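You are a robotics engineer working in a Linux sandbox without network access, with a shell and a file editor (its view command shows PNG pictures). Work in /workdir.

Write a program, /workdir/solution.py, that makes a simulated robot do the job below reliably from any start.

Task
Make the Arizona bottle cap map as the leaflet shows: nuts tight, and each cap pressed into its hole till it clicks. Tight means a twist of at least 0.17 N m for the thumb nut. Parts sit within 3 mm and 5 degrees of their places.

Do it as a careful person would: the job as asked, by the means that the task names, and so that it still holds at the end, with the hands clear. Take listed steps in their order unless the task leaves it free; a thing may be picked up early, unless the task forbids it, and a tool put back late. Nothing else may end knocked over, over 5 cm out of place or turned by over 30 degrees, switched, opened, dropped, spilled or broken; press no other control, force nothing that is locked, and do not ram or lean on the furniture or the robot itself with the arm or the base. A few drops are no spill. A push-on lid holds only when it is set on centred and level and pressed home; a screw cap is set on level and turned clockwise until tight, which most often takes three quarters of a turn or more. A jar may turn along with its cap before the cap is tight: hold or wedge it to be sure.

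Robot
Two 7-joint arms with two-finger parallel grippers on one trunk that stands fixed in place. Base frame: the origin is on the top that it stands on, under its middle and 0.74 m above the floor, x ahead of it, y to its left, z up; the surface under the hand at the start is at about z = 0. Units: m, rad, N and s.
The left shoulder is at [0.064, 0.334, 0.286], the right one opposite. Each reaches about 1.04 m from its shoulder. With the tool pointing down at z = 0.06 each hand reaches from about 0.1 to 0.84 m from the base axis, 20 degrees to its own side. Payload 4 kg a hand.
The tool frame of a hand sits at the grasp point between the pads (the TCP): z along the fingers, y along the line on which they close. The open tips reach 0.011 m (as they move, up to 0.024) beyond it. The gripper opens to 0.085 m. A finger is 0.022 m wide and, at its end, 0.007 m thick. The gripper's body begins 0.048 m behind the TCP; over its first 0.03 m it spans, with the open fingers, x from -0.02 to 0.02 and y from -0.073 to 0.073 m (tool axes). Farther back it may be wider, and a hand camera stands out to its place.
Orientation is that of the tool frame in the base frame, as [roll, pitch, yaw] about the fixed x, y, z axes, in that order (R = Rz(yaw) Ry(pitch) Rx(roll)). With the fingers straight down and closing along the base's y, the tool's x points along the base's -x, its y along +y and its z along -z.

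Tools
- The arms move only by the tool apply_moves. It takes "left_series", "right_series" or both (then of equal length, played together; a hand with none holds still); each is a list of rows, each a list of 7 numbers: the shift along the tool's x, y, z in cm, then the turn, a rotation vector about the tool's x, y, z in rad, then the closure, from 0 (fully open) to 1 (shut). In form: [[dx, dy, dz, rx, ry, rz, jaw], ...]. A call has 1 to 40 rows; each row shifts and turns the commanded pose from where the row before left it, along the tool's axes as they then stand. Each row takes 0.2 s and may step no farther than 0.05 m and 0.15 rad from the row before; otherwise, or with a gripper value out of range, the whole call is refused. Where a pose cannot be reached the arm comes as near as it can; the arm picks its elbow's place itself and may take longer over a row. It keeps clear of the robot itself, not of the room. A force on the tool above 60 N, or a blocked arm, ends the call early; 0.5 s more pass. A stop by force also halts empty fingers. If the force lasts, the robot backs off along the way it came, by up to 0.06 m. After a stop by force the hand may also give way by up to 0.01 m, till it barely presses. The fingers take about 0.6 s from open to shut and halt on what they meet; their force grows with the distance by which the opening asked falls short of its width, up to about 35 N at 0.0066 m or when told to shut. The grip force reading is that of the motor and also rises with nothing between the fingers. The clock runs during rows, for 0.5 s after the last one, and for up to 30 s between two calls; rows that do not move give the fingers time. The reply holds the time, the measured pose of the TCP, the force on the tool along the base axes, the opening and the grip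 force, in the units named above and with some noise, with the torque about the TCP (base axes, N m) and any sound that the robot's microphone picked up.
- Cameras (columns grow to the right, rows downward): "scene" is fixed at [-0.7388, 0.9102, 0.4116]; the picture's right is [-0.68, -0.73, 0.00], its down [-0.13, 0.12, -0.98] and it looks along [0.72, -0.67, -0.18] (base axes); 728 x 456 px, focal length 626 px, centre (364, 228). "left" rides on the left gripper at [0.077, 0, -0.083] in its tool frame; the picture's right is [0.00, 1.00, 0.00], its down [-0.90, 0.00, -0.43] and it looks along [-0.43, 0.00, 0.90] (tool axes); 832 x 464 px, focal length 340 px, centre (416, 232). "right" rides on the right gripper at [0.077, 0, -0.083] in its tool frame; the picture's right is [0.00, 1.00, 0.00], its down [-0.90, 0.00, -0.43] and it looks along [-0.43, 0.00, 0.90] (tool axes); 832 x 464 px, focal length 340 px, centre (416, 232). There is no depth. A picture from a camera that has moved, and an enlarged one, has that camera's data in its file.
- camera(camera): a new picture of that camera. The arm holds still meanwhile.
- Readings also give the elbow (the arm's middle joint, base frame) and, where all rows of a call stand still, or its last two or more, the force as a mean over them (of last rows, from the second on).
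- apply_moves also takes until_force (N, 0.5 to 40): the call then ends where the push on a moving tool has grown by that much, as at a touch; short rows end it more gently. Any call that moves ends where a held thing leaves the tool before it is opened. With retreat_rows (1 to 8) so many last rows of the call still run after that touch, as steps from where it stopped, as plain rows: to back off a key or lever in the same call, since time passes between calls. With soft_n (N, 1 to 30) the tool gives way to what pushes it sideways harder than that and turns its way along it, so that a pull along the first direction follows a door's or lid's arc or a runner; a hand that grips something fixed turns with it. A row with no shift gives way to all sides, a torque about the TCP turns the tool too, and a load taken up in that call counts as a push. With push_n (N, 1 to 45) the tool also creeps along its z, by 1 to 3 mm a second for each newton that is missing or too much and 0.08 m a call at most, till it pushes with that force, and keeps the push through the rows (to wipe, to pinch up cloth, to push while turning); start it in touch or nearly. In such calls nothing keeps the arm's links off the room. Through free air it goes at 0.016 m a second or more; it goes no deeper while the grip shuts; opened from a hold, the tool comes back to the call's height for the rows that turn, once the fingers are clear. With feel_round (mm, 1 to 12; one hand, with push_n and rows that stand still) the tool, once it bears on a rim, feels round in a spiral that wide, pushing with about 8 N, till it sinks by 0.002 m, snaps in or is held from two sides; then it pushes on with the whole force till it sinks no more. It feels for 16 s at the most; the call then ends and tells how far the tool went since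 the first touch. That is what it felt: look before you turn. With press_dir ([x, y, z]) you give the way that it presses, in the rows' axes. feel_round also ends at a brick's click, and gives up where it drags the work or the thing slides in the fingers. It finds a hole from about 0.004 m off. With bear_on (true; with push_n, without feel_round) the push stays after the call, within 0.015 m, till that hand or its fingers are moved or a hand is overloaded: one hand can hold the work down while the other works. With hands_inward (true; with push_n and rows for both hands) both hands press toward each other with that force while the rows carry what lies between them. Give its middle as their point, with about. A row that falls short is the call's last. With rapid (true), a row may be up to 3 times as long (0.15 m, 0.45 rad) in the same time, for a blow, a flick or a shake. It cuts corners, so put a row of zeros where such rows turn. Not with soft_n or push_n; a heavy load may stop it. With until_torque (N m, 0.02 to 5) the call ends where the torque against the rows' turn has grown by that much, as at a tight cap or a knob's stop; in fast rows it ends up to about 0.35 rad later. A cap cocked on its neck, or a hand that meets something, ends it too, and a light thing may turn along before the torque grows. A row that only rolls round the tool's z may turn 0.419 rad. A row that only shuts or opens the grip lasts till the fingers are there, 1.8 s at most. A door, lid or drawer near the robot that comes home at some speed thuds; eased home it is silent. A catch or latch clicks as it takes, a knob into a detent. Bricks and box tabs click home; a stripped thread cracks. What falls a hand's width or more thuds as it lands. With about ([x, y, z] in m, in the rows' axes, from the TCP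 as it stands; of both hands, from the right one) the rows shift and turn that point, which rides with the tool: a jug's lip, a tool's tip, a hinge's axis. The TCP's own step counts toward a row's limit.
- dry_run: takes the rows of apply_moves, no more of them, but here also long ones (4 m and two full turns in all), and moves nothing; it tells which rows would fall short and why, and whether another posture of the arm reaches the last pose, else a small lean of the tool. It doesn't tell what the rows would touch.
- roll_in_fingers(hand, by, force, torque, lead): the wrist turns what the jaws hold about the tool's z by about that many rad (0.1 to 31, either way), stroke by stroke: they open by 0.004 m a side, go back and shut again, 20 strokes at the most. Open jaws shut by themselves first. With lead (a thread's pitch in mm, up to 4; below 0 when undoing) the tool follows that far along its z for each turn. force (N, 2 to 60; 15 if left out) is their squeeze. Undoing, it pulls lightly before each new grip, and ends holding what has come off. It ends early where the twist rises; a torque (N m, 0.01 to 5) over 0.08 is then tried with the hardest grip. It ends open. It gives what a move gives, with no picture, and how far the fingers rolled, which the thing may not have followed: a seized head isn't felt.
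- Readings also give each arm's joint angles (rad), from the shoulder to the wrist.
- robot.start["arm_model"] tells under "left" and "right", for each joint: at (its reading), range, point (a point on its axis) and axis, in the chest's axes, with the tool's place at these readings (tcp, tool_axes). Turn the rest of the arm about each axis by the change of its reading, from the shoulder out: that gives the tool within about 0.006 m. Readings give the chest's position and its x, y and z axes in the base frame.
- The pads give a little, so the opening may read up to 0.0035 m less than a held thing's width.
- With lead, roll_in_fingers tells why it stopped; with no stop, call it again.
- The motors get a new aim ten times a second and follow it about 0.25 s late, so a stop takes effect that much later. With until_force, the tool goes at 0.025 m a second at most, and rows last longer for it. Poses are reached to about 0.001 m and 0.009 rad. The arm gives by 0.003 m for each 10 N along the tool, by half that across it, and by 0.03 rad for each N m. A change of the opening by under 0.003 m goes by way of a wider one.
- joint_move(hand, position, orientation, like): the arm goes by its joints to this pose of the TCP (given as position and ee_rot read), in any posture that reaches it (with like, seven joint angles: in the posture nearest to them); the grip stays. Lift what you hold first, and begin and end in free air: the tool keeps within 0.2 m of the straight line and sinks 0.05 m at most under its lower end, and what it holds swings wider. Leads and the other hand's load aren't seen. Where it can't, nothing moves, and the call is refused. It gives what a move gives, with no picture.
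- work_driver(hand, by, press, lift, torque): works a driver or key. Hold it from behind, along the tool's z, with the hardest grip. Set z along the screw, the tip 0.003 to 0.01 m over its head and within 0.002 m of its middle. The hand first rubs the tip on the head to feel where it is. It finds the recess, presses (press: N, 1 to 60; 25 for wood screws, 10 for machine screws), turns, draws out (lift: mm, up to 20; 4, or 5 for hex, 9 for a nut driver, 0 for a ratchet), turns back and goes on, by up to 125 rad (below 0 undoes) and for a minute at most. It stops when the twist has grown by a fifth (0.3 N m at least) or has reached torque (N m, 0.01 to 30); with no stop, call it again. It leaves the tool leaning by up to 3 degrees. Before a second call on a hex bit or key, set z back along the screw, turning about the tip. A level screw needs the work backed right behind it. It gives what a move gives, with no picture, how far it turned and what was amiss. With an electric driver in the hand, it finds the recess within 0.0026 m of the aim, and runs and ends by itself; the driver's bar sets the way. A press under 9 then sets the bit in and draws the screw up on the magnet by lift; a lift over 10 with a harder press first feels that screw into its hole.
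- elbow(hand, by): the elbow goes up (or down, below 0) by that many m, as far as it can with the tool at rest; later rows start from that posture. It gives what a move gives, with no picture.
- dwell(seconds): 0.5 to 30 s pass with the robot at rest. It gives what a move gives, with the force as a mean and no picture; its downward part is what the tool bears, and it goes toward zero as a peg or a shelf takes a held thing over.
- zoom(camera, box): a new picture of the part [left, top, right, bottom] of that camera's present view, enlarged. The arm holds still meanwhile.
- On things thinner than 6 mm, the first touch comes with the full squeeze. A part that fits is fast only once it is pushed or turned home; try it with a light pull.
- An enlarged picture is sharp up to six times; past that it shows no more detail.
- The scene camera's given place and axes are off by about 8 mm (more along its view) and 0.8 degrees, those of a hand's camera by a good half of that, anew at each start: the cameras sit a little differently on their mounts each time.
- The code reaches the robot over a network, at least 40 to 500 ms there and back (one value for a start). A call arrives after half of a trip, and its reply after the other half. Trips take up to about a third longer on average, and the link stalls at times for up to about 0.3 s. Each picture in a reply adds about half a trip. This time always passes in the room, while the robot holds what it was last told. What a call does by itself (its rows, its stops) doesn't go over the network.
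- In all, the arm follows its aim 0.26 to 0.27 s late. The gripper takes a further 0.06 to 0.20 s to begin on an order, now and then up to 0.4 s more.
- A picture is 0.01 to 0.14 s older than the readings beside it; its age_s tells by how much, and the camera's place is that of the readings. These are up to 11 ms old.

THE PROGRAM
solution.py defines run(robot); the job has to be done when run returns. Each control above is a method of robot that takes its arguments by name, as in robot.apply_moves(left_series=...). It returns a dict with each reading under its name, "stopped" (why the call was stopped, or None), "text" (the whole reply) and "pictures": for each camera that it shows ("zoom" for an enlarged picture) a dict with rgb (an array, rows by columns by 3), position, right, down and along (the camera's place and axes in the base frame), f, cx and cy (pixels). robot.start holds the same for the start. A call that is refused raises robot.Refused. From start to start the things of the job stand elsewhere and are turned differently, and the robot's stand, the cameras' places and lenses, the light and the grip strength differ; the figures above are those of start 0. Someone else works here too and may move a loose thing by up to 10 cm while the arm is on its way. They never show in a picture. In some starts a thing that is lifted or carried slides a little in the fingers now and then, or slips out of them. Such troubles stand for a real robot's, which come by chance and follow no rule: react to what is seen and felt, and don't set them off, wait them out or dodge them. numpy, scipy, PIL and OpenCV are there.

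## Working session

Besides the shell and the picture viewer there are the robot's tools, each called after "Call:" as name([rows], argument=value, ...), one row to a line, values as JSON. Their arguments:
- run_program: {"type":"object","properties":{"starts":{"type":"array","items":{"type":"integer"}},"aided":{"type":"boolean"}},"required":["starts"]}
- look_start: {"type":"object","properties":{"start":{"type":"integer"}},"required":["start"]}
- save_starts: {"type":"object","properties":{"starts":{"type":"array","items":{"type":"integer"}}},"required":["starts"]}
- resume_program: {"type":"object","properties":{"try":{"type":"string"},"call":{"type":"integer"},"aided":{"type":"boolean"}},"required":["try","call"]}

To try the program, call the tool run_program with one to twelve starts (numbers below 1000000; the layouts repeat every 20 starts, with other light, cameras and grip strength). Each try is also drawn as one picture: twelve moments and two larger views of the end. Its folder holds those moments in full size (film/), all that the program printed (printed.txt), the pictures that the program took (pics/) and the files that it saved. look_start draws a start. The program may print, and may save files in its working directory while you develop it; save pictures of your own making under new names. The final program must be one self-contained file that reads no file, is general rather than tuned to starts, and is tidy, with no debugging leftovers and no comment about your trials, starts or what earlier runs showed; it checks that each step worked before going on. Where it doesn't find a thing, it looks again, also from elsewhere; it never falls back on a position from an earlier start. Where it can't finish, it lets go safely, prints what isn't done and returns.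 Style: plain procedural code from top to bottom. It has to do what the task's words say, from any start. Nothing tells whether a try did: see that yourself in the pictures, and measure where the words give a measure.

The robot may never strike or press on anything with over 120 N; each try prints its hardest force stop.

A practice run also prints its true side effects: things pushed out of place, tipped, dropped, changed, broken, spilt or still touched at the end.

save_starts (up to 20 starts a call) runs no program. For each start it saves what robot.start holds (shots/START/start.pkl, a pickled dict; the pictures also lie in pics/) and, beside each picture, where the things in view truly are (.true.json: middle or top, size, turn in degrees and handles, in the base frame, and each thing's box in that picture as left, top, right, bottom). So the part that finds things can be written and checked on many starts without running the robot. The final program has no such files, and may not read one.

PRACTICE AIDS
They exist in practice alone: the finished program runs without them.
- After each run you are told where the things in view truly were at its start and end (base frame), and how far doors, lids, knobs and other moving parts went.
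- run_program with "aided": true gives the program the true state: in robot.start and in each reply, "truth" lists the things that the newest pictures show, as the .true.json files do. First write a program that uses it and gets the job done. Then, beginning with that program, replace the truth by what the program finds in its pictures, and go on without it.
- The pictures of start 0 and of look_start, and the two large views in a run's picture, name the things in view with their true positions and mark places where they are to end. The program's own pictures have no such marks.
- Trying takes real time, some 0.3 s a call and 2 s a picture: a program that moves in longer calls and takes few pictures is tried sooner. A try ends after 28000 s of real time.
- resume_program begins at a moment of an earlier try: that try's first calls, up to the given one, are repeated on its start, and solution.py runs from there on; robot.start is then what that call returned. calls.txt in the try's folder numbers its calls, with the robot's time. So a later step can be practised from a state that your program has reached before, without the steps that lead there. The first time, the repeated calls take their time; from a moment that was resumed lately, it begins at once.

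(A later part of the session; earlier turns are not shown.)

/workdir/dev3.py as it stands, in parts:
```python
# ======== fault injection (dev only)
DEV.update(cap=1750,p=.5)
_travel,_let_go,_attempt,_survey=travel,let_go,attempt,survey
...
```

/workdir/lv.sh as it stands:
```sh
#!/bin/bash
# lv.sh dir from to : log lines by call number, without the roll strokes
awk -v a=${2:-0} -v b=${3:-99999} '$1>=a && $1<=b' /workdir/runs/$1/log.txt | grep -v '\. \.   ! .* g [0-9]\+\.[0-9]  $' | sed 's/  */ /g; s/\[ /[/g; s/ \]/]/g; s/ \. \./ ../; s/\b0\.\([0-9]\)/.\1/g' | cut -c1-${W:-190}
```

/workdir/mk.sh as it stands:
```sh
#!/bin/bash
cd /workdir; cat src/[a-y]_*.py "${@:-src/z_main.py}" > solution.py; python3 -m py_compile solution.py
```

Call:
run_program(starts=[1,2,4,6,3,8,11,17], aided=true)

```text
start 1: the program ran to its end; ended at 3 s after 2 calls; force stops 0; side effects: none; picture: runs/036_start1/film.png
truly, at the start (base frame, m): map plaque middle [0.316, 0.11, 0.024], turned -82.0 degrees; plywood state cutout middle [0.307, 0.383, 0.041], turned -95.0 degrees; spacer middle [0.221, -0.129, 0.016], turned -47.0 degrees; spacer middle [0.284, -0.459, 0.006], turned -19.0 degrees; spacer middle [0.543, -0.214, 0.006], turned -102.0 degrees; thumb nut middle [0.155, -0.268, 0.008], turned -40.0 degrees; thumb nut middle [0.177, -0.326, 0.008], turned 89.0 degrees; thumb nut middle [0.507, -0.354, 0.008], turned 16.0 degrees; yellow bottle cap middle [0.429, -0.143, 0.021], turned 0.0 degrees; yellow bottle cap middle [0.365, -0.329, 0.021], turned 0.0 degrees; red bottle cap middle [0.429, -0.081, 0.021], turned 0.0 degrees; yellow bottle cap middle [0.429, -0.205, 0.021], turned 0.0 degrees; red bottle cap middle [0.301, -0.205, 0.021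], turned 0.0 degrees; red bottle cap middle [0.365, -0.205, 0.021], turned 0.0 degrees; white bottle cap middle [0.301, -0.081, 0.021], turned 0.0 degrees; red bottle cap middle [0.365, -0.267, 0.021], turned 0.0 degrees
truly, at the end (base frame, m): map plaque middle [0.316, 0.11, 0.024], turned -82.0 degrees; plywood state cutout middle [0.307, 0.383, 0.041], turned -95.0 degrees; spacer middle [0.221, -0.129, 0.016], turned -47.0 degrees; spacer middle [0.284, -0.459, 0.006], turned -19.0 degrees; spacer middle [0.543, -0.214, 0.006], turned -102.0 degrees; thumb nut middle [0.155, -0.268, 0.008], turned -40.0 degrees; thumb nut middle [0.177, -0.326, 0.008], turned 89.0 degrees; thumb nut middle [0.507, -0.354, 0.008], turned 16.0 degrees; yellow bottle cap middle [0.429, -0.143, 0.021], turned 0.0 degrees; yellow bottle cap middle [0.365, -0.329, 0.021], turned 0.0 degrees; red bottle cap middle [0.429, -0.081, 0.021], turned 0.0 degrees; yellow bottle cap middle [0.429, -0.205, 0.021], turned 0.0 degrees; red bottle cap middle [0.301, -0.205, 0.021], turned 0.0 degrees; red bottle cap middle [0.365, -0.205, 0.021], turned 0.0 degrees; white bottle cap middle [0.301, -0.081, 0.021], turned 0.0 degrees; red bottle cap middle [0.365, -0.267, 0.021], turned 0.0 degrees
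solution.py", line 2028, in w
    try: r=f(*a,**k)
           ~^^^^^^^^
  File "solution.py", line 1300, in survey
    views = overview()
  File "solution.py", line 2028, in w
    try: r=f(*a,**k)
           ~^^^^^^^^
  File "solution.py", line 596, in overview
    make_room(hand)
    ~~~~~~~~~^^^^^^
  File "solution.py", line 464, in make_room
    travel(other, np.append(REST[other][:6], joints_of(other)[6]))
    ~~~~~~^^^^^^^^^^^^^^^^^^^^^^^^^^^^^^^^^^^^^^^^^^^^^^^^^^^^^^^^
  File "solution.py", line 2069, in travel
    h=world['held'];R=DEV['R']
                      ~~~^^^^^
KeyError: 'R'

start 2: the program ran to its end; ended at 4 s after 2 calls; force stops 0; side effects: none; picture: runs/036_start2/film.png
truly, at the start (base frame, m): map plaque middle [0.373, 0.049, 0.024], turned -92.0 degrees; plywood state cutout middle [0.37, 0.318, 0.041], turned -85.0 degrees; spacer middle [0.386, -0.437, 0.006], turned -142.0 degrees; spacer middle [0.202, -0.307, 0.006], turned -65.0 degrees; spacer middle [0.308, -0.383, 0.016], turned -46.0 degrees; thumb nut middle [0.332, -0.337, 0.018], turned -154.0 degrees; thumb nut middle [0.263, -0.373, 0.018], turned -91.0 degrees; thumb nut middle [0.545, -0.203, 0.008], turned -49.0 degrees; yellow bottle cap middle [0.479, -0.193, 0.021], turned 0.0 degrees; yellow bottle cap middle [0.415, -0.379, 0.021], turned 0.0 degrees; red bottle cap middle [0.479, -0.131, 0.021], turned 0.0 degrees; yellow bottle cap middle [0.479, -0.255, 0.021], turned 0.0 degrees; red bottle cap middle [0.351, -0.255, 0.021], turned 0.0 degrees; red bottle cap middle [0.415, -0.255, 0.021], turned 0.0 degrees; white bottle cap middle [0.351, -0.131, 0.021], turned 0.0 degrees; red bottle cap middle [0.415, -0.317, 0.021], turned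 0.0 degrees
truly, at the end (base frame, m): map plaque middle [0.373, 0.049, 0.024], turned -92.0 degrees; plywood state cutout middle [0.37, 0.318, 0.041], turned -85.0 degrees; spacer middle [0.386, -0.437, 0.006], turned -142.0 degrees; spacer middle [0.202, -0.307, 0.006], turned -65.0 degrees; spacer middle [0.308, -0.383, 0.016], turned -46.0 degrees; thumb nut middle [0.332, -0.337, 0.018], turned -154.0 degrees; thumb nut middle [0.263, -0.373, 0.018], turned -91.0 degrees; thumb nut middle [0.545, -0.203, 0.008], turned -49.0 degrees; yellow bottle cap middle [0.479, -0.193, 0.021], turned 0.0 degrees; yellow bottle cap middle [0.415, -0.379, 0.021], turned 0.0 degrees; red bottle cap middle [0.479, -0.131, 0.021], turned 0.0 degrees; yellow bottle cap middle [0.479, -0.255, 0.021], turned 0.0 degrees; red bottle cap middle [0.351, -0.255, 0.021], turned 0.0 degrees; red bottle cap middle [0.415, -0.255, 0.021], turned 0.0 degrees; white bottle cap middle [0.351, -0.131, 0.021], turned 0.0 degrees; red bottle cap middle [0.415, -0.317, 0.021], turned 0.0 degrees
solution.py", line 2028, in w
    try: r=f(*a,**k)
           ~^^^^^^^^
  File "solution.py", line 1300, in survey
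    views = overview()
  File "solution.py", line 2028, in w
    try: r=f(*a,**k)
           ~^^^^^^^^
  File "solution.py", line 596, in overview
    make_room(hand)
    ~~~~~~~~~^^^^^^
  File "solution.py", line 464, in make_room
    travel(other, np.append(REST[other][:6], joints_of(other)[6]))
    ~~~~~~^^^^^^^^^^^^^^^^^^^^^^^^^^^^^^^^^^^^^^^^^^^^^^^^^^^^^^^^
  File "solution.py", line 2069, in travel
    h=world['held'];R=DEV['R']
                      ~~~^^^^^
KeyError: 'R'

start 4: the program ran to its end; ended at 3 s after 2 calls; force stops 0; side effects: none; picture: runs/036_start4/film.png
truly, at the start (base frame, m): map plaque middle [0.214, 0.098, 0.024], turned -90.0 degrees; plywood state cutout middle [0.276, 0.39, 0.041], turned -63.0 degrees; spacer middle [0.457, -0.394, 0.006], turned 46.0 degrees; spacer middle [0.496, -0.286, 0.006], turned -146.0 degrees; spacer middle [0.257, -0.346, 0.016], turned -1.0 degrees; thumb nut middle [0.309, -0.311, 0.018], turned 92.0 degrees; thumb nut middle [0.497, -0.141, 0.008], turned 157.0 degrees; thumb nut middle [0.498, -0.339, 0.008], turned 56.0 degrees; yellow bottle cap middle [0.429, -0.143, 0.021], turned 0.0 degrees; yellow bottle cap middle [0.365, -0.329, 0.021], turned 0.0 degrees; red bottle cap middle [0.429, -0.081, 0.021], turned 0.0 degrees; yellow bottle cap middle [0.429, -0.205, 0.021], turned 0.0 degrees; red bottle cap middle [0.301, -0.205, 0.021], turned 0.0 degrees; red bottle cap middle [0.365, -0.205, 0.021], turned 0.0 degrees; white bottle cap middle [0.301, -0.081, 0.021], turned 0.0 degrees; red bottle cap middle [0.365, -0.267, 0.021], turned 0.0 degrees
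truly, at the end (base frame, m): map plaque middle [0.214, 0.098, 0.024], turned -90.0 degrees; plywood state cutout middle [0.276, 0.39, 0.041], turned -63.0 degrees; spacer middle [0.457, -0.394, 0.006], turned 46.0 degrees; spacer middle [0.496, -0.286, 0.006], turned -146.0 degrees; spacer middle [0.257, -0.346, 0.016], turned -1.0 degrees; thumb nut middle [0.309, -0.311, 0.018], turned 92.0 degrees; thumb nut middle [0.497, -0.141, 0.008], turned 157.0 degrees; thumb nut middle [0.498, -0.339, 0.008], turned 56.0 degrees; yellow bottle cap middle [0.429, -0.143, 0.021], turned 0.0 degrees; yellow bottle cap middle [0.365, -0.329, 0.021], turned 0.0 degrees; red bottle cap middle [0.429, -0.081, 0.021], turned 0.0 degrees; yellow bottle cap middle [0.429, -0.205, 0.021], turned 0.0 degrees; red bottle cap middle [0.301, -0.205, 0.021], turned 0.0 degrees; red bottle cap middle [0.365, -0.205, 0.021], turned 0.0 degrees; white bottle cap middle [0.301, -0.081, 0.021], turned 0.0 degrees; red bottle cap middle [0.365, -0.267, 0.021], turned 0.0 degrees
solution.py", line 2028, in w
    try: r=f(*a,**k)
           ~^^^^^^^^
  File "solution.py", line 1300, in survey
    views = overview()
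  File "solution.py", line 2028, in w
    try: r=f(*a,**k)
           ~^^^^^^^^
  File "solution.py", line 596, in overview
    make_room(hand)
    ~~~~~~~~~^^^^^^
  File "solution.py", line 464, in make_room
    travel(other, np.append(REST[other][:6], joints_of(other)[6]))
    ~~~~~~^^^^^^^^^^^^^^^^^^^^^^^^^^^^^^^^^^^^^^^^^^^^^^^^^^^^^^^^
  File "solution.py", line 2069, in travel
    h=world['held'];R=DEV['R']
                      ~~~^^^^^
KeyError: 'R'

start 6: the program ran to its end; ended at 3 s after 2 calls; force stops 0; side effects: none; picture: runs/036_start6/film.png
truly, at the start (base frame, m): map plaque middle [0.321, 0.018, 0.024], turned -96.0 degrees; plywood state cutout middle [0.377, 0.29, 0.041], turned -98.0 degrees; spacer middle [0.222, -0.451, 0.006], turned 65.0 degrees; spacer middle [0.638, -0.287, 0.006], turned 152.0 degrees; spacer middle [0.233, -0.326, 0.006], turned -31.0 degrees; thumb nut middle [0.207, -0.213, 0.008], turned -164.0 degrees; thumb nut middle [0.402, -0.494, 0.008], turned -75.0 degrees; thumb nut middle [0.573, -0.441, 0.008], turned -119.0 degrees; yellow bottle cap middle [0.479, -0.243, 0.021], turned 0.0 degrees; yellow bottle cap middle [0.415, -0.429, 0.021], turned 0.0 degrees; red bottle cap middle [0.479, -0.181, 0.021], turned 0.0 degrees; yellow bottle cap middle [0.479, -0.305, 0.021], turned 0.0 degrees; red bottle cap middle [0.351, -0.305, 0.021], turned 0.0 degrees; red bottle cap middle [0.415, -0.305, 0.021], turned 0.0 degrees; white bottle cap middle [0.351, -0.181, 0.021], turned 0.0 degrees; red bottle cap middle [0.415, -0.367, 0.021], turned 0.0 degrees
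truly, at the end (base frame, m): map plaque middle [0.321, 0.018, 0.024], turned -96.0 degrees; plywood state cutout middle [0.377, 0.29, 0.041], turned -98.0 degrees; spacer middle [0.222, -0.451, 0.006], turned 65.0 degrees; spacer middle [0.638, -0.287, 0.006], turned 152.0 degrees; spacer middle [0.233, -0.326, 0.006], turned -31.0 degrees; thumb nut middle [0.207, -0.213, 0.008], turned -164.0 degrees; thumb nut middle [0.402, -0.494, 0.008], turned -75.0 degrees; thumb nut middle [0.573, -0.441, 0.008], turned -119.0 degrees; yellow bottle cap middle [0.479, -0.243, 0.021], turned 0.0 degrees; yellow bottle cap middle [0.415, -0.429, 0.021], turned 0.0 degrees; red bottle cap middle [0.479, -0.181, 0.021], turned 0.0 degrees; yellow bottle cap middle [0.479, -0.305, 0.021], turned 0.0 degrees; red bottle cap middle [0.351, -0.305, 0.021], turned 0.0 degrees; red bottle cap middle [0.415, -0.305, 0.021], turned 0.0 degrees; white bottle cap middle [0.351, -0.181, 0.021], turned 0.0 degrees; red bottle cap middle [0.415, -0.367, 0.021], turned 0.0 degrees
solution.py", line 2028, in w
    try: r=f(*a,**k)
           ~^^^^^^^^
  File "solution.py", line 1300, in survey
    views = overview()
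  File "solution.py", line 2028, in w
    try: r=f(*a,**k)
           ~^^^^^^^^
  File "solution.py", line 596, in overview
    make_room(hand)
    ~~~~~~~~~^^^^^^
  File "solution.py", line 464, in make_room
    travel(other, np.append(REST[other][:6], joints_of(other)[6]))
    ~~~~~~^^^^^^^^^^^^^^^^^^^^^^^^^^^^^^^^^^^^^^^^^^^^^^^^^^^^^^^^
  File "solution.py", line 2069, in travel
    h=world['held'];R=DEV['R']
                      ~~~^^^^^
KeyError: 'R'

start 3: the program ran to its end; ended at 4 s after 2 calls; force stops 0; side effects: none; picture: runs/036_start3/film.png
truly, at the start (base frame, m): map plaque middle [0.331, 0.12, 0.024], turned -97.0 degrees; plywood state cutout middle [0.329, 0.427, 0.041], turned -78.0 degrees; spacer middle [0.516, -0.412, 0.006], turned 23.0 degrees; spacer middle [0.306, -0.188, 0.016], turned -29.0 degrees; spacer middle [0.446, -0.387, 0.006], turned 173.0 degrees; thumb nut middle [0.24, -0.065, 0.008], turned 113.0 degrees; thumb nut middle [0.262, -0.318, 0.018], turned 50.0 degrees; thumb nut middle [0.568, -0.213, 0.008], turned 64.0 degrees; yellow bottle cap middle [0.479, -0.143, 0.021], turned 0.0 degrees; yellow bottle cap middle [0.415, -0.329, 0.021], turned 0.0 degrees; red bottle cap middle [0.479, -0.081, 0.021], turned 0.0 degrees; yellow bottle cap middle [0.479, -0.205, 0.021], turned 0.0 degrees; red bottle cap middle [0.351, -0.205, 0.021], turned 0.0 degrees; red bottle cap middle [0.415, -0.205, 0.021], turned 0.0 degrees; white bottle cap middle [0.351, -0.081, 0.021], turned 0.0 degrees; red bottle cap middle [0.415, -0.267, 0.021], turned 0.0 degrees
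truly, at the end (base frame, m): map plaque middle [0.331, 0.12, 0.024], turned -97.0 degrees; plywood state cutout middle [0.329, 0.427, 0.041], turned -78.0 degrees; spacer middle [0.516, -0.412, 0.006], turned 23.0 degrees; spacer middle [0.306, -0.188, 0.016], turned -29.0 degrees; spacer middle [0.446, -0.387, 0.006], turned 173.0 degrees; thumb nut middle [0.24, -0.065, 0.008], turned 113.0 degrees; thumb nut middle [0.262, -0.318, 0.018], turned 50.0 degrees; thumb nut middle [0.568, -0.213, 0.008], turned 64.0 degrees; yellow bottle cap middle [0.479, -0.143, 0.021], turned 0.0 degrees; yellow bottle cap middle [0.415, -0.329, 0.021], turned 0.0 degrees; red bottle cap middle [0.479, -0.081, 0.021], turned 0.0 degrees; yellow bottle cap middle [0.479, -0.205, 0.021], turned 0.0 degrees; red bottle cap middle [0.351, -0.205, 0.021], turned 0.0 degrees; red bottle cap middle [0.415, -0.205, 0.021], turned 0.0 degrees; white bottle cap middle [0.351, -0.081, 0.021], turned 0.0 degrees; red bottle cap middle [0.415, -0.267, 0.021], turned 0.0 degrees
solution.py", line 2028, in w
    try: r=f(*a,**k)
           ~^^^^^^^^
  File "solution.py", line 1300, in survey
    views = overview()
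  File "solution.py", line 2028, in w
    try: r=f(*a,**k)
           ~^^^^^^^^
  File "solution.py", line 596, in overview
    make_room(hand)
    ~~~~~~~~~^^^^^^
  File "solution.py", line 464, in make_room
    travel(other, np.append(REST[other][:6], joints_of(other)[6]))
    ~~~~~~^^^^^^^^^^^^^^^^^^^^^^^^^^^^^^^^^^^^^^^^^^^^^^^^^^^^^^^^
  File "solution.py", line 2069, in travel
    h=world['held'];R=DEV['R']
                      ~~~^^^^^
KeyError: 'R'

start 8: the program ran to its end; ended at 3 s after 2 calls; force stops 0; side effects: none; picture: runs/036_start8/film.png
truly, at the start (base frame, m): map plaque middle [0.333, 0.1, 0.024], turned -90.0 degrees; plywood state cutout middle [0.297, 0.384, 0.041], turned -117.0 degrees; spacer middle [0.499, -0.196, 0.006], turned -96.0 degrees; spacer middle [0.261, -0.183, 0.016], turned 114.0 degrees; spacer middle [0.169, -0.127, 0.006], turned -82.0 degrees; thumb nut middle [0.141, -0.232, 0.008], turned -150.0 degrees; thumb nut middle [0.141, -0.053, 0.008], turned 43.0 degrees; thumb nut middle [0.221, -0.364, 0.013], turned -17.0 degrees; yellow bottle cap middle [0.429, -0.143, 0.021], turned 0.0 degrees; yellow bottle cap middle [0.365, -0.329, 0.021], turned 0.0 degrees; red bottle cap middle [0.429, -0.081, 0.021], turned 0.0 degrees; yellow bottle cap middle [0.429, -0.205, 0.021], turned 0.0 degrees; red bottle cap middle [0.301, -0.205, 0.021], turned 0.0 degrees; red bottle cap middle [0.365, -0.205, 0.021], turned 0.0 degrees; white bottle cap middle [0.301, -0.081, 0.021], turned 0.0 degrees; red bottle cap middle [0.365, -0.267, 0.021], turned 0.0 degrees
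truly, at the end (base frame, m): map plaque middle [0.333, 0.1, 0.024], turned -90.0 degrees; plywood state cutout middle [0.297, 0.384, 0.041], turned -117.0 degrees; spacer middle [0.499, -0.196, 0.006], turned -96.0 degrees; spacer middle [0.261, -0.183, 0.016], turned 114.0 degrees; spacer middle [0.169, -0.127, 0.006], turned -82.0 degrees; thumb nut middle [0.141, -0.232, 0.008], turned -150.0 degrees; thumb nut middle [0.141, -0.053, 0.008], turned 43.0 degrees; thumb nut middle [0.221, -0.364, 0.013], turned -17.0 degrees; yellow bottle cap middle [0.429, -0.143, 0.021], turned 0.0 degrees; yellow bottle cap middle [0.365, -0.329, 0.021], turned 0.0 degrees; red bottle cap middle [0.429, -0.081, 0.021], turned 0.0 degrees; yellow bottle cap middle [0.429, -0.205, 0.021], turned 0.0 degrees; red bottle cap middle [0.301, -0.205, 0.021], turned 0.0 degrees; red bottle cap middle [0.365, -0.205, 0.021], turned 0.0 degrees; white bottle cap middle [0.301, -0.081, 0.021], turned 0.0 degrees; red bottle cap middle [0.365, -0.267, 0.021], turned 0.0 degrees
solution.py", line 2028, in w
    try: r=f(*a,**k)
           ~^^^^^^^^
  File "solution.py", line 1300, in survey
    views = overview()
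  File "solution.py", line 2028, in w
    try: r=f(*a,**k)
           ~^^^^^^^^
  File "solution.py", line 596, in overview
    make_room(hand)
    ~~~~~~~~~^^^^^^
  File "solution.py", line 464, in make_room
    travel(other, np.append(REST[other][:6], joints_of(other)[6]))
    ~~~~~~^^^^^^^^^^^^^^^^^^^^^^^^^^^^^^^^^^^^^^^^^^^^^^^^^^^^^^^^
  File "solution.py", line 2069, in travel
    h=world['held'];R=DEV['R']
                      ~~~^^^^^
KeyError: 'R'

start 11: the program ran to its end; ended at 3 s after 2 calls; force stops 0; side effects: none; picture: runs/036_start11/film.png
truly, at the start (base frame, m): map plaque middle [0.255, 0.121, 0.024], turned 93.0 degrees; plywood state cutout middle [0.378, 0.381, 0.041], turned -89.0 degrees; spacer middle [0.537, -0.147, 0.006], turned 29.0 degrees; spacer middle [0.449, -0.424, 0.006], turned 146.0 degrees; spacer middle [0.238, -0.204, 0.006], turned 157.0 degrees; thumb nut middle [0.555, -0.314, 0.008], turned -127.0 degrees; thumb nut middle [0.23, -0.116, 0.008], turned -37.0 degrees; thumb nut middle [0.539, -0.362, 0.008], turned 71.0 degrees; yellow bottle cap middle [0.479, -0.143, 0.021], turned 0.0 degrees; yellow bottle cap middle [0.415, -0.329, 0.021], turned 0.0 degrees; red bottle cap middle [0.479, -0.081, 0.021], turned 0.0 degrees; yellow bottle cap middle [0.479, -0.205, 0.021], turned 0.0 degrees; red bottle cap middle [0.351, -0.205, 0.021], turned 0.0 degrees; red bottle cap middle [0.415, -0.205, 0.021], turned 0.0 degrees; white bottle cap middle [0.351, -0.081, 0.021], turned 0.0 degrees; red bottle cap middle [0.415, -0.267, 0.021], turned 0.0 degrees
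truly, at the end (base frame, m): map plaque middle [0.255, 0.121, 0.024], turned 93.0 degrees; plywood state cutout middle [0.378, 0.381, 0.041], turned -89.0 degrees; spacer middle [0.537, -0.147, 0.006], turned 29.0 degrees; spacer middle [0.449, -0.424, 0.006], turned 146.0 degrees; spacer middle [0.238, -0.204, 0.006], turned 157.0 degrees; thumb nut middle [0.555, -0.314, 0.008], turned -127.0 degrees; thumb nut middle [0.23, -0.116, 0.008], turned -37.0 degrees; thumb nut middle [0.539, -0.362, 0.008], turned 71.0 degrees; yellow bottle cap middle [0.479, -0.143, 0.021], turned 0.0 degrees; yellow bottle cap middle [0.415, -0.329, 0.021], turned 0.0 degrees; red bottle cap middle [0.479, -0.081, 0.021], turned 0.0 degrees; yellow bottle cap middle [0.479, -0.205, 0.021], turned 0.0 degrees; red bottle cap middle [0.351, -0.205, 0.021], turned 0.0 degrees; red bottle cap middle [0.415, -0.205, 0.021], turned 0.0 degrees; white bottle cap middle [0.351, -0.081, 0.021], turned 0.0 degrees; red bottle cap middle [0.415, -0.267, 0.021], turned 0.0 degrees
solution.py", line 2028, in w
    try: r=f(*a,**k)
           ~^^^^^^^^
  File "solution.py", line 1300, in survey
    views = overview()
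  File "solution.py", line 2028, in w
    try: r=f(*a,**k)
           ~^^^^^^^^
  File "solution.py", line 596, in overview
    make_room(hand)
    ~~~~~~~~~^^^^^^
  File "solution.py", line 464, in make_room
    travel(other, np.append(REST[other][:6], joints_of(other)[6]))
    ~~~~~~^^^^^^^^^^^^^^^^^^^^^^^^^^^^^^^^^^^^^^^^^^^^^^^^^^^^^^^^
  File "solution.py", line 2069, in travel
    h=world['held'];R=DEV['R']
                      ~~~^^^^^
KeyError: 'R'

start 17: the program ran to its end; ended at 3 s after 2 calls; force stops 0; side effects: none; picture: runs/036_start17/film.png
truly, at the start (base frame, m): map plaque middle [0.35, 0.073, 0.024], turned 98.0 degrees; plywood state cutout middle [0.383, 0.333, 0.041], turned -90.0 degrees; spacer middle [0.267, -0.195, 0.016], turned -149.0 degrees; spacer middle [0.195, -0.13, 0.006], turned -71.0 degrees; spacer middle [0.243, -0.366, 0.008], turned 92.0 degrees; thumb nut middle [0.245, -0.272, 0.008], turned 118.0 degrees; thumb nut middle [0.36, -0.473, 0.008], turned -45.0 degrees; thumb nut middle [0.272, -0.125, 0.018], turned 33.0 degrees; yellow bottle cap middle [0.479, -0.193, 0.021], turned 0.0 degrees; yellow bottle cap middle [0.415, -0.379, 0.021], turned 0.0 degrees; red bottle cap middle [0.479, -0.131, 0.021], turned 0.0 degrees; yellow bottle cap middle [0.479, -0.255, 0.021], turned 0.0 degrees; red bottle cap middle [0.351, -0.255, 0.021], turned 0.0 degrees; red bottle cap middle [0.415, -0.255, 0.021], turned 0.0 degrees; white bottle cap middle [0.351, -0.131, 0.021], turned 0.0 degrees; red bottle cap middle [0.415, -0.317, 0.021], turned 0.0 degrees
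truly, at the end (base frame, m): map plaque middle [0.35, 0.073, 0.024], turned 98.0 degrees; plywood state cutout middle [0.383, 0.333, 0.041], turned -90.0 degrees; spacer middle [0.267, -0.195, 0.016], turned -149.0 degrees; spacer middle [0.195, -0.13, 0.006], turned -71.0 degrees; spacer middle [0.243, -0.366, 0.008], turned 92.0 degrees; thumb nut middle [0.245, -0.272, 0.008], turned 118.0 degrees; thumb nut middle [0.36, -0.473, 0.008], turned -45.0 degrees; thumb nut middle [0.272, -0.125, 0.018], turned 33.0 degrees; yellow bottle cap middle [0.479, -0.193, 0.021], turned 0.0 degrees; yellow bottle cap middle [0.415, -0.379, 0.021], turned 0.0 degrees; red bottle cap middle [0.479, -0.131, 0.021], turned 0.0 degrees; yellow bottle cap middle [0.479, -0.255, 0.021], turned 0.0 degrees; red bottle cap middle [0.351, -0.255, 0.021], turned 0.0 degrees; red bottle cap middle [0.415, -0.255, 0.021], turned 0.0 degrees; white bottle cap middle [0.351, -0.131, 0.021], turned 0.0 degrees; red bottle cap middle [0.415, -0.317, 0.021], turned 0.0 degrees
solution.py", line 2028, in w
    try: r=f(*a,**k)
           ~^^^^^^^^
  File "solution.py", line 1300, in survey
    views = overview()
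  File "solution.py", line 2028, in w
    try: r=f(*a,**k)
           ~^^^^^^^^
  File "solution.py", line 596, in overview
    make_room(hand)
    ~~~~~~~~~^^^^^^
  File "solution.py", line 464, in make_room
    travel(other, np.append(REST[other][:6], joints_of(other)[6]))
    ~~~~~~^^^^^^^^^^^^^^^^^^^^^^^^^^^^^^^^^^^^^^^^^^^^^^^^^^^^^^^^
  File "solution.py", line 2069, in travel
    h=world['held'];R=DEV['R']
                      ~~~^^^^^
KeyError: 'R'
```

```bash
cd /workdir && sed -i "s/^DEV.update(cap=1750,p=.5)/DEV.update(cap=1750,p=.5,R=np.random.default_rng(0),armed=False,spare=set(),label='')/" dev3.py && ./mk.sh src/z_main.py dev2.py dev3.py && rm -rf runs/036_*
```

```text
(no output)
```

Call:
run_program(starts=[1,2,4,3,8,17], aided=true)

```text
start 1: the program ran to its end; ended at 1753 s after 915 calls; force stops 0; side effects: none; picture: runs/037_start1/film.png
truly, at the start (base frame, m): map plaque middle [0.316, 0.11, 0.024], turned -82.0 degrees; plywood state cutout middle [0.307, 0.383, 0.041], turned -95.0 degrees; spacer middle [0.221, -0.129, 0.016], turned -47.0 degrees; spacer middle [0.284, -0.459, 0.006], turned -19.0 degrees; spacer middle [0.543, -0.214, 0.006], turned -102.0 degrees; thumb nut middle [0.155, -0.268, 0.008], turned -40.0 degrees; thumb nut middle [0.177, -0.326, 0.008], turned 89.0 degrees; thumb nut middle [0.507, -0.354, 0.008], turned 16.0 degrees; yellow bottle cap middle [0.429, -0.143, 0.021], turned 0.0 degrees; yellow bottle cap middle [0.365, -0.329, 0.021], turned 0.0 degrees; red bottle cap middle [0.429, -0.081, 0.021], turned 0.0 degrees; yellow bottle cap middle [0.429, -0.205, 0.021], turned 0.0 degrees; red bottle cap middle [0.301, -0.205, 0.021], turned 0.0 degrees; red bottle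 cap middle [0.365, -0.205, 0.021], turned 0.0 degrees; white bottle cap middle [0.301, -0.081, 0.021], turned 0.0 degrees; red bottle cap middle [0.365, -0.267, 0.021], turned 0.0 degrees
truly, at the end (base frame, m): map plaque middle [0.316, 0.11, 0.024], turned -82.0 degrees; plywood state cutout middle [0.322, 0.112, 0.035], turned -82.0 degrees; spacer middle [0.414, 0.182, 0.026], turned 50.0 degrees; thumb nut middle [0.155, -0.268, 0.008], turned -40.0 degrees; thumb nut middle [0.177, -0.326, 0.008], turned 89.0 degrees; thumb nut middle [0.507, -0.354, 0.008], turned 16.0 degrees; yellow bottle cap middle [0.429, -0.143, 0.021], turned 0.0 degrees; yellow bottle cap middle [0.365, -0.329, 0.021], turned 0.0 degrees; yellow bottle cap middle [0.429, -0.205, 0.021], turned 0.0 degrees; red bottle cap middle [0.377, 0.105, 0.04], turned 4.0 degrees; red bottle cap middle [0.372, 0.16, 0.039], turned -47.0 degrees; white bottle cap middle [0.301, -0.081, 0.021], turned 0.0 degrees; red bottle cap middle [0.365, -0.267, 0.021], turned 0.0 degrees; blue bottle cap middle [0.365, -0.143, 0.021], turned 0.0 degrees; blue bottle cap middle [0.429, -0.329, 0.021], turned 0.0 degrees; blue bottle cap middle [0.429, -0.267, 0.021], turned 0.0 degrees
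red 3: the cap does not lie in its hole
red 3: something lies in the cap's way
red 3: the cap does not lie in its hole
red 3: something lies in the cap's way
red 6: the red slipped out of the left hand
red 6: no red part could be picked up
red 6: no red part could be picked up
red 6: no red part could be picked up
ok_again
    seen = identify(snap(hand, part["centre"], 0.085), part["centre"], 0.022, [part["name"]], part)
                    ~~~~^^^^^^^^^^^^^^^^^^^^^^^^^^^^^
  File "solution.py", line 524, in snap
    picture = world["robot"].zoom(camera=hand, box=box)["pictures"]["zoom"]
              ~~~~~~~~~~~~~~~~~~~^^^^^^^^^^^^^^^^^^^^^^
  File "solution.py", line 2044, in w
    if world.get('reply',{}).get('clock',0)>DEV.get('cap',2500): raise RuntimeError('dev time cap')
                                                                 ^^^^^^^^^^^^^^^^^^^^^^^^^^^^^^^^^^
RuntimeError: dev time cap

start 2: the program ran to its end; ended at 1753 s after 1086 calls; force stops 0; side effects: none; picture: runs/037_start2/film.png
truly, at the start (base frame, m): map plaque middle [0.373, 0.049, 0.024], turned -92.0 degrees; plywood state cutout middle [0.37, 0.318, 0.041], turned -85.0 degrees; spacer middle [0.386, -0.437, 0.006], turned -142.0 degrees; spacer middle [0.202, -0.307, 0.006], turned -65.0 degrees; spacer middle [0.308, -0.383, 0.016], turned -46.0 degrees; thumb nut middle [0.332, -0.337, 0.018], turned -154.0 degrees; thumb nut middle [0.263, -0.373, 0.018], turned -91.0 degrees; thumb nut middle [0.545, -0.203, 0.008], turned -49.0 degrees; yellow bottle cap middle [0.479, -0.193, 0.021], turned 0.0 degrees; yellow bottle cap middle [0.415, -0.379, 0.021], turned 0.0 degrees; red bottle cap middle [0.479, -0.131, 0.021], turned 0.0 degrees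; yellow bottle cap middle [0.479, -0.255, 0.021], turned 0.0 degrees; red bottle cap middle [0.351, -0.255, 0.021], turned 0.0 degrees; red bottle cap middle [0.415, -0.255, 0.021], turned 0.0 degrees; white bottle cap middle [0.351, -0.131, 0.021], turned 0.0 degrees; red bottle cap middle [0.415, -0.317, 0.021], turned 0.0 degrees
truly, at the end (base frame, m): map plaque middle [0.373, 0.049, 0.024], turned -92.0 degrees; plywood state cutout middle [0.378, 0.051, 0.035], turned -92.0 degrees; thumb nut middle [0.332, -0.337, 0.018], turned -154.0 degrees; thumb nut middle [0.263, -0.373, 0.018], turned -91.0 degrees; thumb nut middle [0.545, -0.203, 0.008], turned -49.0 degrees; yellow bottle cap middle [0.474, -0.1, 0.01], turned -30.0 degrees; yellow bottle cap middle [0.476, 0.061, 0.039], turned 89.0 degrees; red bottle cap middle [0.438, -0.063, 0.032], turned 27.0 degrees; yellow bottle cap middle [0.446, -0.188, 0.013], turned -74.0 degrees; red bottle cap middle [0.436, 0.089, 0.039], turned 0.0 degrees; red bottle cap middle [0.389, 0.091, 0.039], turned 61.0 degrees; white bottle cap middle [0.387, 0.038, 0.039], turned -2.0 degrees; red bottle cap middle [0.391, -0.272, 0.013], turned -3.0 degrees; blue bottle cap middle [0.415, -0.193, 0.021], turned 0.0 degrees; blue bottle cap middle [0.479, -0.379, 0.021], turned 0.0 degrees; blue bottle cap middle [0.479, -0.317, 0.021], turned 0.0 degrees
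red 6: the red slipped out of the left hand
red 6: no red part could be picked up
red 3: the red slipped out of the right hand
red 3: the red slipped out of the left hand
red 3: the red slipped out of the right hand
yellow 1: the yellow slipped out of the right hand
yellow 1: the yellow slipped out of the right hand
yellow 4: no free way for the right arm
    view = close_up(spot, 2 * spread + 0.045)
  File "solution.py", line 589, in close_up
    return snap(watcher(target) or look_at(target, 0.26), target, width)
  File "solution.py", line 524, in snap
    picture = world["robot"].zoom(camera=hand, box=box)["pictures"]["zoom"]
              ~~~~~~~~~~~~~~~~~~~^^^^^^^^^^^^^^^^^^^^^^
  File "solution.py", line 2044, in w
    if world.get('reply',{}).get('clock',0)>DEV.get('cap',2500): raise RuntimeError('dev time cap')
                                                                 ^^^^^^^^^^^^^^^^^^^^^^^^^^^^^^^^^^
RuntimeError: dev time cap

start 4: the program ran to its end; ended at 378 s after 208 calls; force stops 0; side effects: none; picture: runs/037_start4/film.png
truly, at the start (base frame, m): map plaque middle [0.214, 0.098, 0.024], turned -90.0 degrees; plywood state cutout middle [0.276, 0.39, 0.041], turned -63.0 degrees; spacer middle [0.457, -0.394, 0.006], turned 46.0 degrees; spacer middle [0.496, -0.286, 0.006], turned -146.0 degrees; spacer middle [0.257, -0.346, 0.016], turned -1.0 degrees; thumb nut middle [0.309, -0.311, 0.018], turned 92.0 degrees; thumb nut middle [0.497, -0.141, 0.008], turned 157.0 degrees; thumb nut middle [0.498, -0.339, 0.008], turned 56.0 degrees; yellow bottle cap middle [0.429, -0.143, 0.021], turned 0.0 degrees; yellow bottle cap middle [0.365, -0.329, 0.021], turned 0.0 degrees; red bottle cap middle [0.429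, -0.081, 0.021], turned 0.0 degrees; yellow bottle cap middle [0.429, -0.205, 0.021], turned 0.0 degrees; red bottle cap middle [0.301, -0.205, 0.021], turned 0.0 degrees; red bottle cap middle [0.365, -0.205, 0.021], turned 0.0 degrees; white bottle cap middle [0.301, -0.081, 0.021], turned 0.0 degrees; red bottle cap middle [0.365, -0.267, 0.021], turned 0.0 degrees
truly, at the end (base frame, m): map plaque middle [0.214, 0.098, 0.024], turned -90.0 degrees; plywood state cutout middle [0.276, 0.39, 0.041], turned -63.0 degrees; spacer middle [0.123, 0.077, 0.026], turned 137.0 degrees; spacer middle [0.321, 0.154, 0.026], turned -101.0 degrees; spacer middle [0.32, 0.016, 0.026], turned 99.0 degrees; thumb nut middle [0.309, -0.311, 0.018], turned 92.0 degrees; thumb nut middle [0.497, -0.141, 0.008], turned 157.0 degrees; thumb nut middle [0.498, -0.339, 0.008], turned 56.0 degrees; yellow bottle cap middle [0.429, -0.143, 0.021], turned 0.0 degrees; yellow bottle cap middle [0.365, -0.329, 0.021], turned 0.0 degrees; red bottle cap middle [0.429, -0.081, 0.021], turned 0.0 degrees; yellow bottle cap middle [0.429, -0.205, 0.021], turned 0.0 degrees; red bottle cap middle [0.301, -0.205, 0.021], turned 0.0 degrees; red bottle cap middle [0.365, -0.205, 0.021], turned 0.0 degrees; white bottle cap middle [0.301, -0.081, 0.021], turned 0.0 degrees; red bottle cap middle [0.365, -0.267, 0.021], turned 0.0 degrees
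cutout 1: no hand can carry the cutout to the plaque
cutout 1: no hand can carry the cutout to the plaque
cutout 1: no hand can carry the cutout to the plaque
cutout 1: no hand can carry the cutout to the plaque
cutout 1: no hand can carry the cutout to the plaque
Stopped: cutout 1 went wrong too often
Not done: cutout 1, yellow 1, yellow 2, red 3, yellow 4, red 5, red 6, white 7, red 8, blue 9, blue 10, blue 11, blue 12, blue 13

start 3: the program ran to its end; ended at 553 s after 326 calls; force stops 0; side effects: none; picture: runs/037_start3/film.png
truly, at the start (base frame, m): map plaque middle [0.331, 0.12, 0.024], turned -97.0 degrees; plywood state cutout middle [0.329, 0.427, 0.041], turned -78.0 degrees; spacer middle [0.516, -0.412, 0.006], turned 23.0 degrees; spacer middle [0.306, -0.188, 0.016], turned -29.0 degrees; spacer middle [0.446, -0.387, 0.006], turned 173.0 degrees; thumb nut middle [0.24, -0.065, 0.008], turned 113.0 degrees; thumb nut middle [0.262, -0.318, 0.018], turned 50.0 degrees; thumb nut middle [0.568, -0.213, 0.008], turned 64.0 degrees; yellow bottle cap middle [0.479, -0.143, 0.021], turned 0.0 degrees; yellow bottle cap middle [0.415, -0.329, 0.021], turned 0.0 degrees; red bottle cap middle [0.479, -0.081, 0.021], turned 0.0 degrees; yellow bottle cap middle [0.479, -0.205, 0.021], turned 0.0 degrees; red bottle cap middle [0.351, -0.205, 0.021], turned 0.0 degrees; red bottle cap middle [0.415, -0.205, 0.021], turned 0.0 degrees; white bottle cap middle [0.351, -0.081, 0.021], turned 0.0 degrees; red bottle cap middle [0.415, -0.267, 0.021], turned 0.0 degrees
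truly, at the end (base frame, m): map plaque middle [0.331, 0.12, 0.024], turned -97.0 degrees; plywood state cutout middle [0.336, 0.22, 0.034], turned -77.0 degrees; spacer middle [0.426, 0.025, 0.026], turned -65.0 degrees; spacer middle [0.238, 0.11, 0.026], turned -142.0 degrees; thumb nut middle [0.24, -0.065, 0.008], turned 113.0 degrees; thumb nut middle [0.262, -0.318, 0.018], turned 50.0 degrees; thumb nut middle [0.568, -0.213, 0.008], turned 64.0 degrees; yellow bottle cap middle [0.479, -0.143, 0.021], turned 0.0 degrees; yellow bottle cap middle [0.415, -0.329, 0.021], turned 0.0 degrees; red bottle cap middle [0.479, -0.081, 0.021], turned 0.0 degrees; yellow bottle cap middle [0.479, -0.205, 0.021], turned 0.0 degrees; red bottle cap middle [0.351, -0.205, 0.021], turned 3.0 degrees; red bottle cap middle [0.415, -0.205, 0.021], turned 0.0 degrees; white bottle cap middle [0.351, -0.081, 0.021], turned 0.0 degrees; red bottle cap middle [0.415, -0.267, 0.021], turned 0.0 degrees; blue bottle cap middle [0.415, -0.143, 0.021], turned 0.0 degrees
spacer 3: the spacer slipped out of the right hand
spacer 2: the spacer slipped out of the left hand
cutout 1: the cutout slipped out of the left hand
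cutout 1: no hand can carry the cutout to the plaque
cutout 1: no hand can carry the cutout to the plaque
cutout 1: no hand can carry the cutout to the plaque
cutout 1: no hand can carry the cutout to the plaque
Stopped: cutout 1 went wrong too often
Not done: cutout 1, nut 1, nut 2, nut 3, yellow 1, yellow 2, red 3, yellow 4, red 5, red 6, white 7, red 8, blue 9, blue 10, blue 11, blue 12, blue 13

start 8: the program ran to its end; ended at 573 s after 349 calls; force stops 0; side effects: none; picture: runs/037_start8/film.png
truly, at the start (base frame, m): map plaque middle [0.333, 0.1, 0.024], turned -90.0 degrees; plywood state cutout middle [0.297, 0.384, 0.041], turned -117.0 degrees; spacer middle [0.499, -0.196, 0.006], turned -96.0 degrees; spacer middle [0.261, -0.183, 0.016], turned 114.0 degrees; spacer middle [0.169, -0.127, 0.006], turned -82.0 degrees; thumb nut middle [0.141, -0.232, 0.008], turned -150.0 degrees; thumb nut middle [0.141, -0.053, 0.008], turned 43.0 degrees; thumb nut middle [0.221, -0.364, 0.013], turned -17.0 degrees; yellow bottle cap middle [0.429, -0.143, 0.021], turned 0.0 degrees; yellow bottle cap middle [0.365, -0.329, 0.021], turned 0.0 degrees; red bottle cap middle [0.429, -0.081, 0.021], turned 0.0 degrees; yellow bottle cap middle [0.429, -0.205, 0.021], turned 0.0 degrees; red bottle cap middle [0.301, -0.205, 0.021], turned 0.0 degrees; red bottle cap middle [0.365, -0.205, 0.021], turned 0.0 degrees; white bottle cap middle [0.301, -0.081, 0.021], turned 0.0 degrees; red bottle cap middle [0.365, -0.267, 0.021], turned 0.0 degrees
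truly, at the end (base frame, m): map plaque middle [0.333, 0.1, 0.024], turned -90.0 degrees; plywood state cutout middle [0.338, 0.1, 0.034], turned -90.0 degrees; spacer middle [0.446, -0.036, 0.008], turned -85.0 degrees; spacer middle [0.242, 0.078, 0.026], turned 84.0 degrees; thumb nut middle [0.141, -0.232, 0.008], turned -150.0 degrees; thumb nut middle [0.141, -0.053, 0.008], turned 43.0 degrees; thumb nut middle [0.221, -0.364, 0.013], turned -17.0 degrees; yellow bottle cap middle [0.429, -0.143, 0.021], turned 0.0 degrees; yellow bottle cap middle [0.365, -0.329, 0.021], turned 0.0 degrees; red bottle cap middle [0.429, -0.081, 0.021], turned 0.0 degrees; yellow bottle cap middle [0.429, -0.205, 0.021], turned 0.0 degrees; red bottle cap middle [0.301, -0.205, 0.021], turned 0.0 degrees; red bottle cap middle [0.365, -0.205, 0.021], turned 0.0 degrees; white bottle cap middle [0.301, -0.081, 0.021], turned 0.0 degrees; red bottle cap middle [0.365, -0.267, 0.021], turned 0.0 degrees; blue bottle cap middle [0.365, -0.143, 0.021], turned 0.0 degrees
spacer 3: the spacer slipped out of the right hand
spacer 2: the spacer slipped out of the left hand
spacer 2: no spacer part could be picked up
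spacer 2: no spacer part could be picked up
spacer 2: no spacer part could be picked up
spacer 2: no spacer part could be picked up
cutout 1: the cutout does not lie flat on the spacers
cutout 1: no hand can carry the cutout to the plaque
cutout 1: no hand can carry the cutout to the plaque
cutout 1: no hand can carry the cutout to the plaque
cutout 1: no hand can carry the cutout to the plaque
Stopped: cutout 1 went wrong too often
Not done: cutout 1, nut 1, nut 2, nut 3, yellow 1, yellow 2, red 3, yellow 4, red 5, red 6, white 7, red 8, blue 9, blue 10, blue 11, blue 12, blue 13

start 17: the program ran to its end; ended at 1751 s after 1129 calls; force stops 0; side effects: none; picture: runs/037_start17/film.png
truly, at the start (base frame, m): map plaque middle [0.35, 0.073, 0.024], turned 98.0 degrees; plywood state cutout middle [0.383, 0.333, 0.041], turned -90.0 degrees; spacer middle [0.267, -0.195, 0.016], turned -149.0 degrees; spacer middle [0.195, -0.13, 0.006], turned -71.0 degrees; spacer middle [0.243, -0.366, 0.008], turned 92.0 degrees; thumb nut middle [0.245, -0.272, 0.008], turned 118.0 degrees; thumb nut middle [0.36, -0.473, 0.008], turned -45.0 degrees; thumb nut middle [0.272, -0.125, 0.018], turned 33.0 degrees; yellow bottle cap middle [0.479, -0.193, 0.021], turned 0.0 degrees; yellow bottle cap middle [0.415, -0.379, 0.021], turned 0.0 degrees; red bottle cap middle [0.479, -0.131, 0.021], turned 0.0 degrees; yellow bottle cap middle [0.479, -0.255, 0.021], turned 0.0 degrees; red bottle cap middle [0.351, -0.255, 0.021], turned 0.0 degrees; red bottle cap middle [0.415, -0.255, 0.021], turned 0.0 degrees; white bottle cap middle [0.351, -0.131, 0.021], turned 0.0 degrees; red bottle cap middle [0.415, -0.317, 0.021], turned 0.0 degrees
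truly, at the end (base frame, m): map plaque middle [0.349, 0.073, 0.024], turned 98.0 degrees; plywood state cutout middle [0.344, 0.071, 0.035], turned 98.0 degrees; thumb nut middle [0.232, 0.139, 0.045], turned 106.0 degrees; thumb nut middle [0.243, 0.097, 0.032], turned 29.0 degrees; thumb nut middle [0.242, 0.077, 0.048], turned 21.0 degrees; yellow bottle cap middle [0.479, -0.193, 0.021], turned 0.0 degrees; yellow bottle cap middle [0.415, -0.379, 0.021], turned 0.0 degrees; red bottle cap middle [0.479, -0.131, 0.021], turned 0.0 degrees; yellow bottle cap middle [0.479, -0.255, 0.021], turned 0.0 degrees; red bottle cap middle [0.351, -0.255, 0.021], turned 0.0 degrees; red bottle cap middle [0.415, -0.255, 0.021], turned 0.0 degrees; white bottle cap middle [0.351, -0.131, 0.021], turned 0.0 degrees; red bottle cap middle [0.415, -0.317, 0.021], turned 0.0 degrees; blue bottle cap middle [0.415, -0.193, 0.021], turned 0.0 degrees; blue bottle cap middle [0.479, -0.379, 0.021], turned 0.0 degrees; blue bottle cap middle [0.479, -0.317, 0.021], turned 0.0 degrees
spacer 1: the spacer does not go onto its stud
spacer 1: the spacer slipped out of the right hand
cutout 1: the cutout slipped out of the left hand
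nut 2: the nut slipped out of the right hand
nut 2: the nut slipped out of the right hand
eturn play(hand, np.zeros((1, 6)))
  File "solution.py", line 352, in play
    return call("apply_moves", **{hand + "_series": rows}, **options)
  File "solution.py", line 336, in call
    reply = world["reply"] = getattr(world["robot"], control)(**arguments)
                             ~~~~~~~~~~~~~~~~~~~~~~~~~~~~~~~~^^^^^^^^^^^^^
  File "solution.py", line 2044, in w
    if world.get('reply',{}).get('clock',0)>DEV.get('cap',2500): raise RuntimeError('dev time cap')
                                                                 ^^^^^^^^^^^^^^^^^^^^^^^^^^^^^^^^^^
RuntimeError: dev time cap
```

```bash
cd /workdir; grep -h END runs/037_*/log.txt; ./lv.sh 037_start4 170 190 | head -20; cat t21.py | head -30; cat fake.py
```

```text
 915 1753.1 END real 2552 cpu 121
1129 1750.4 END real 3078 cpu 191
1086 1752.5 END real 2871 cpu 152
 326  552.8 END real 847 cpu 42
 208  377.4 END real 580 cpu 27
 349  572.4 END real 1043 cpu 92
 171 329.1 .. = fit_board [V171] [.2189 .0981 -1.5766] .0200 -> [[.2195 .0983 -1.5707],.5974] 
 175 332.1 .. = fit_board [V172,V173,V175] [.2195 .0983 -1.5707] .0470 [.0030,.0015,.0008,.0005] -> [[.2187 .0981 -1.574],.4784] 
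 175 332.1 . > locate_cutout
 177 336.3 .. = fit_cutout V177 [.275 .3897 .0439] z[-.001 .001 1.] -> [[.2754 .3897 .0441],z[-.001 0. 1.],.6949] 
 177 336.3 PRINT cutout 1: no hand can carry the cutout to the plaque
 177 336.3 > back_off [.3153 .1109 .039]
 177 336.3 > locate_map
 179 339.6 . = fit_board [V179] [.2187 .0981 -1.574] .0200 -> [[.2187 .0985 -1.574],.6103] 
 184 345.4 . = fit_board [V180,V182,V184] [.2187 .0985 -1.574] .0470 [.0030,.0015,.0008,.0005] -> [[.2188 .0981 -1.5759],.4936] 
 184 345.4 > fit_cutout_on_studs cutout 0
 184 345.4 . > locate_map
 186 347.8 .. = fit_board [V186] [.2188 .0981 -1.5759] .0200 -> [[.2194 .0982 -1.5738],.5457] 
 190 350.8 .. = fit_board [V187,V188,V190] [.2194 .0982 -1.5738] .0470 [.0030,.0015,.0008,.0005] -> [[.2188 .0981 -1.5747],.5098] 
 190 350.8 . > locate_cutout
from data import *
import re,time
g=load_src();W=g['world']
d='026_start3';M=meta(d)
L=open(f'runs/{d}/log.txt').read()
for m in re.finditer(r'^ *(\d+) .*= seen_on_seat (\w+) (\w+) (\d+)',L,re.M):
    n=int(m[1])
    if n in M:
        v=at(g,d,n);p=g['seen_on_seat'](v,m[3],int(m[4]));print(n,m[3],m[4],p and (round(p['score'],2),(p['centre']-g['seat_of'](m[3],int(m[4]))).round(4)))
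# bare studs in the survey
for n in sorted(M)[:60]:
    st=M[n][3]
    if 'map' in st and not st['fitted'] and M[n][2]['f']>900:
        v=at(g,d,n)
        for k in range(3):
            s=g['seat_of']('spacer',k)
            if g['in_sight'](v,s+0.01*g['heading'](g['SIDES'])).all():
                print('bare',n,k,round(g['fit_part']([v],'spacer',s,g['UP'])['score'],2))
def tryplan(n,name,place):
    at(g,d,n);W['random']=np.random.default_rng(0);W['held']=None;t=time.time()
    seat=g['seat_of'](name,place);p=g['best_grip'](name,seat,0);part=p['part'];hand=p['hand']
    print(name,hand,round(p['cost'],2),p['direct'],p['skirt'],np.degrees(g['lean_of'](p['tool'])).round())
    c=(part['centre']-p['tcp'])@p['tool'];T=p['tool'].T@g['with_axis'](part['axis'])
    W['held']=dict(hand=hand,name=name,centre=c,turn=T,balls=[(*c,.017)]);g['forget'](part)
    q=g['plan_put'](seat);print('  put',round(q['cost'],2),q['tcp'])
    q=g['plan_above'](g['kind_of'](name),seat);print('  above',q['hand'],round(q['cost'],2),q['tcp'],g['plan_roll'](q))
    q=g['plan_set_down'](seat);print('  down',round(q['cost'],2),q['tcp'],round(time.time()-t,1))
ns=sorted(M)
tryplan([n for n in ns if M[n][3]['loose'] and len(M[n][3]['loose'])>=19][0],'spacer',0)
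tryplan([n for n in ns if ('cutout',0) in M[n][3]['fitted']][0],'nut',1)
import pickle,glob,numpy as np
def load_src(extra=()):
    g={'__name__':'sol'}
    for f in sorted(glob.glob('/workdir/src/[a-y]_*.py'))+list(extra): exec(compile(open(f).read(),f,'exec'),g)
    return g
class R:
    class Refused(Exception): pass
def fake(g,s):
    r=R(); r.start=pickle.load(open(f'/workdir/shots/{s}/start.pkl','rb')); g['begin'](r); return r
```

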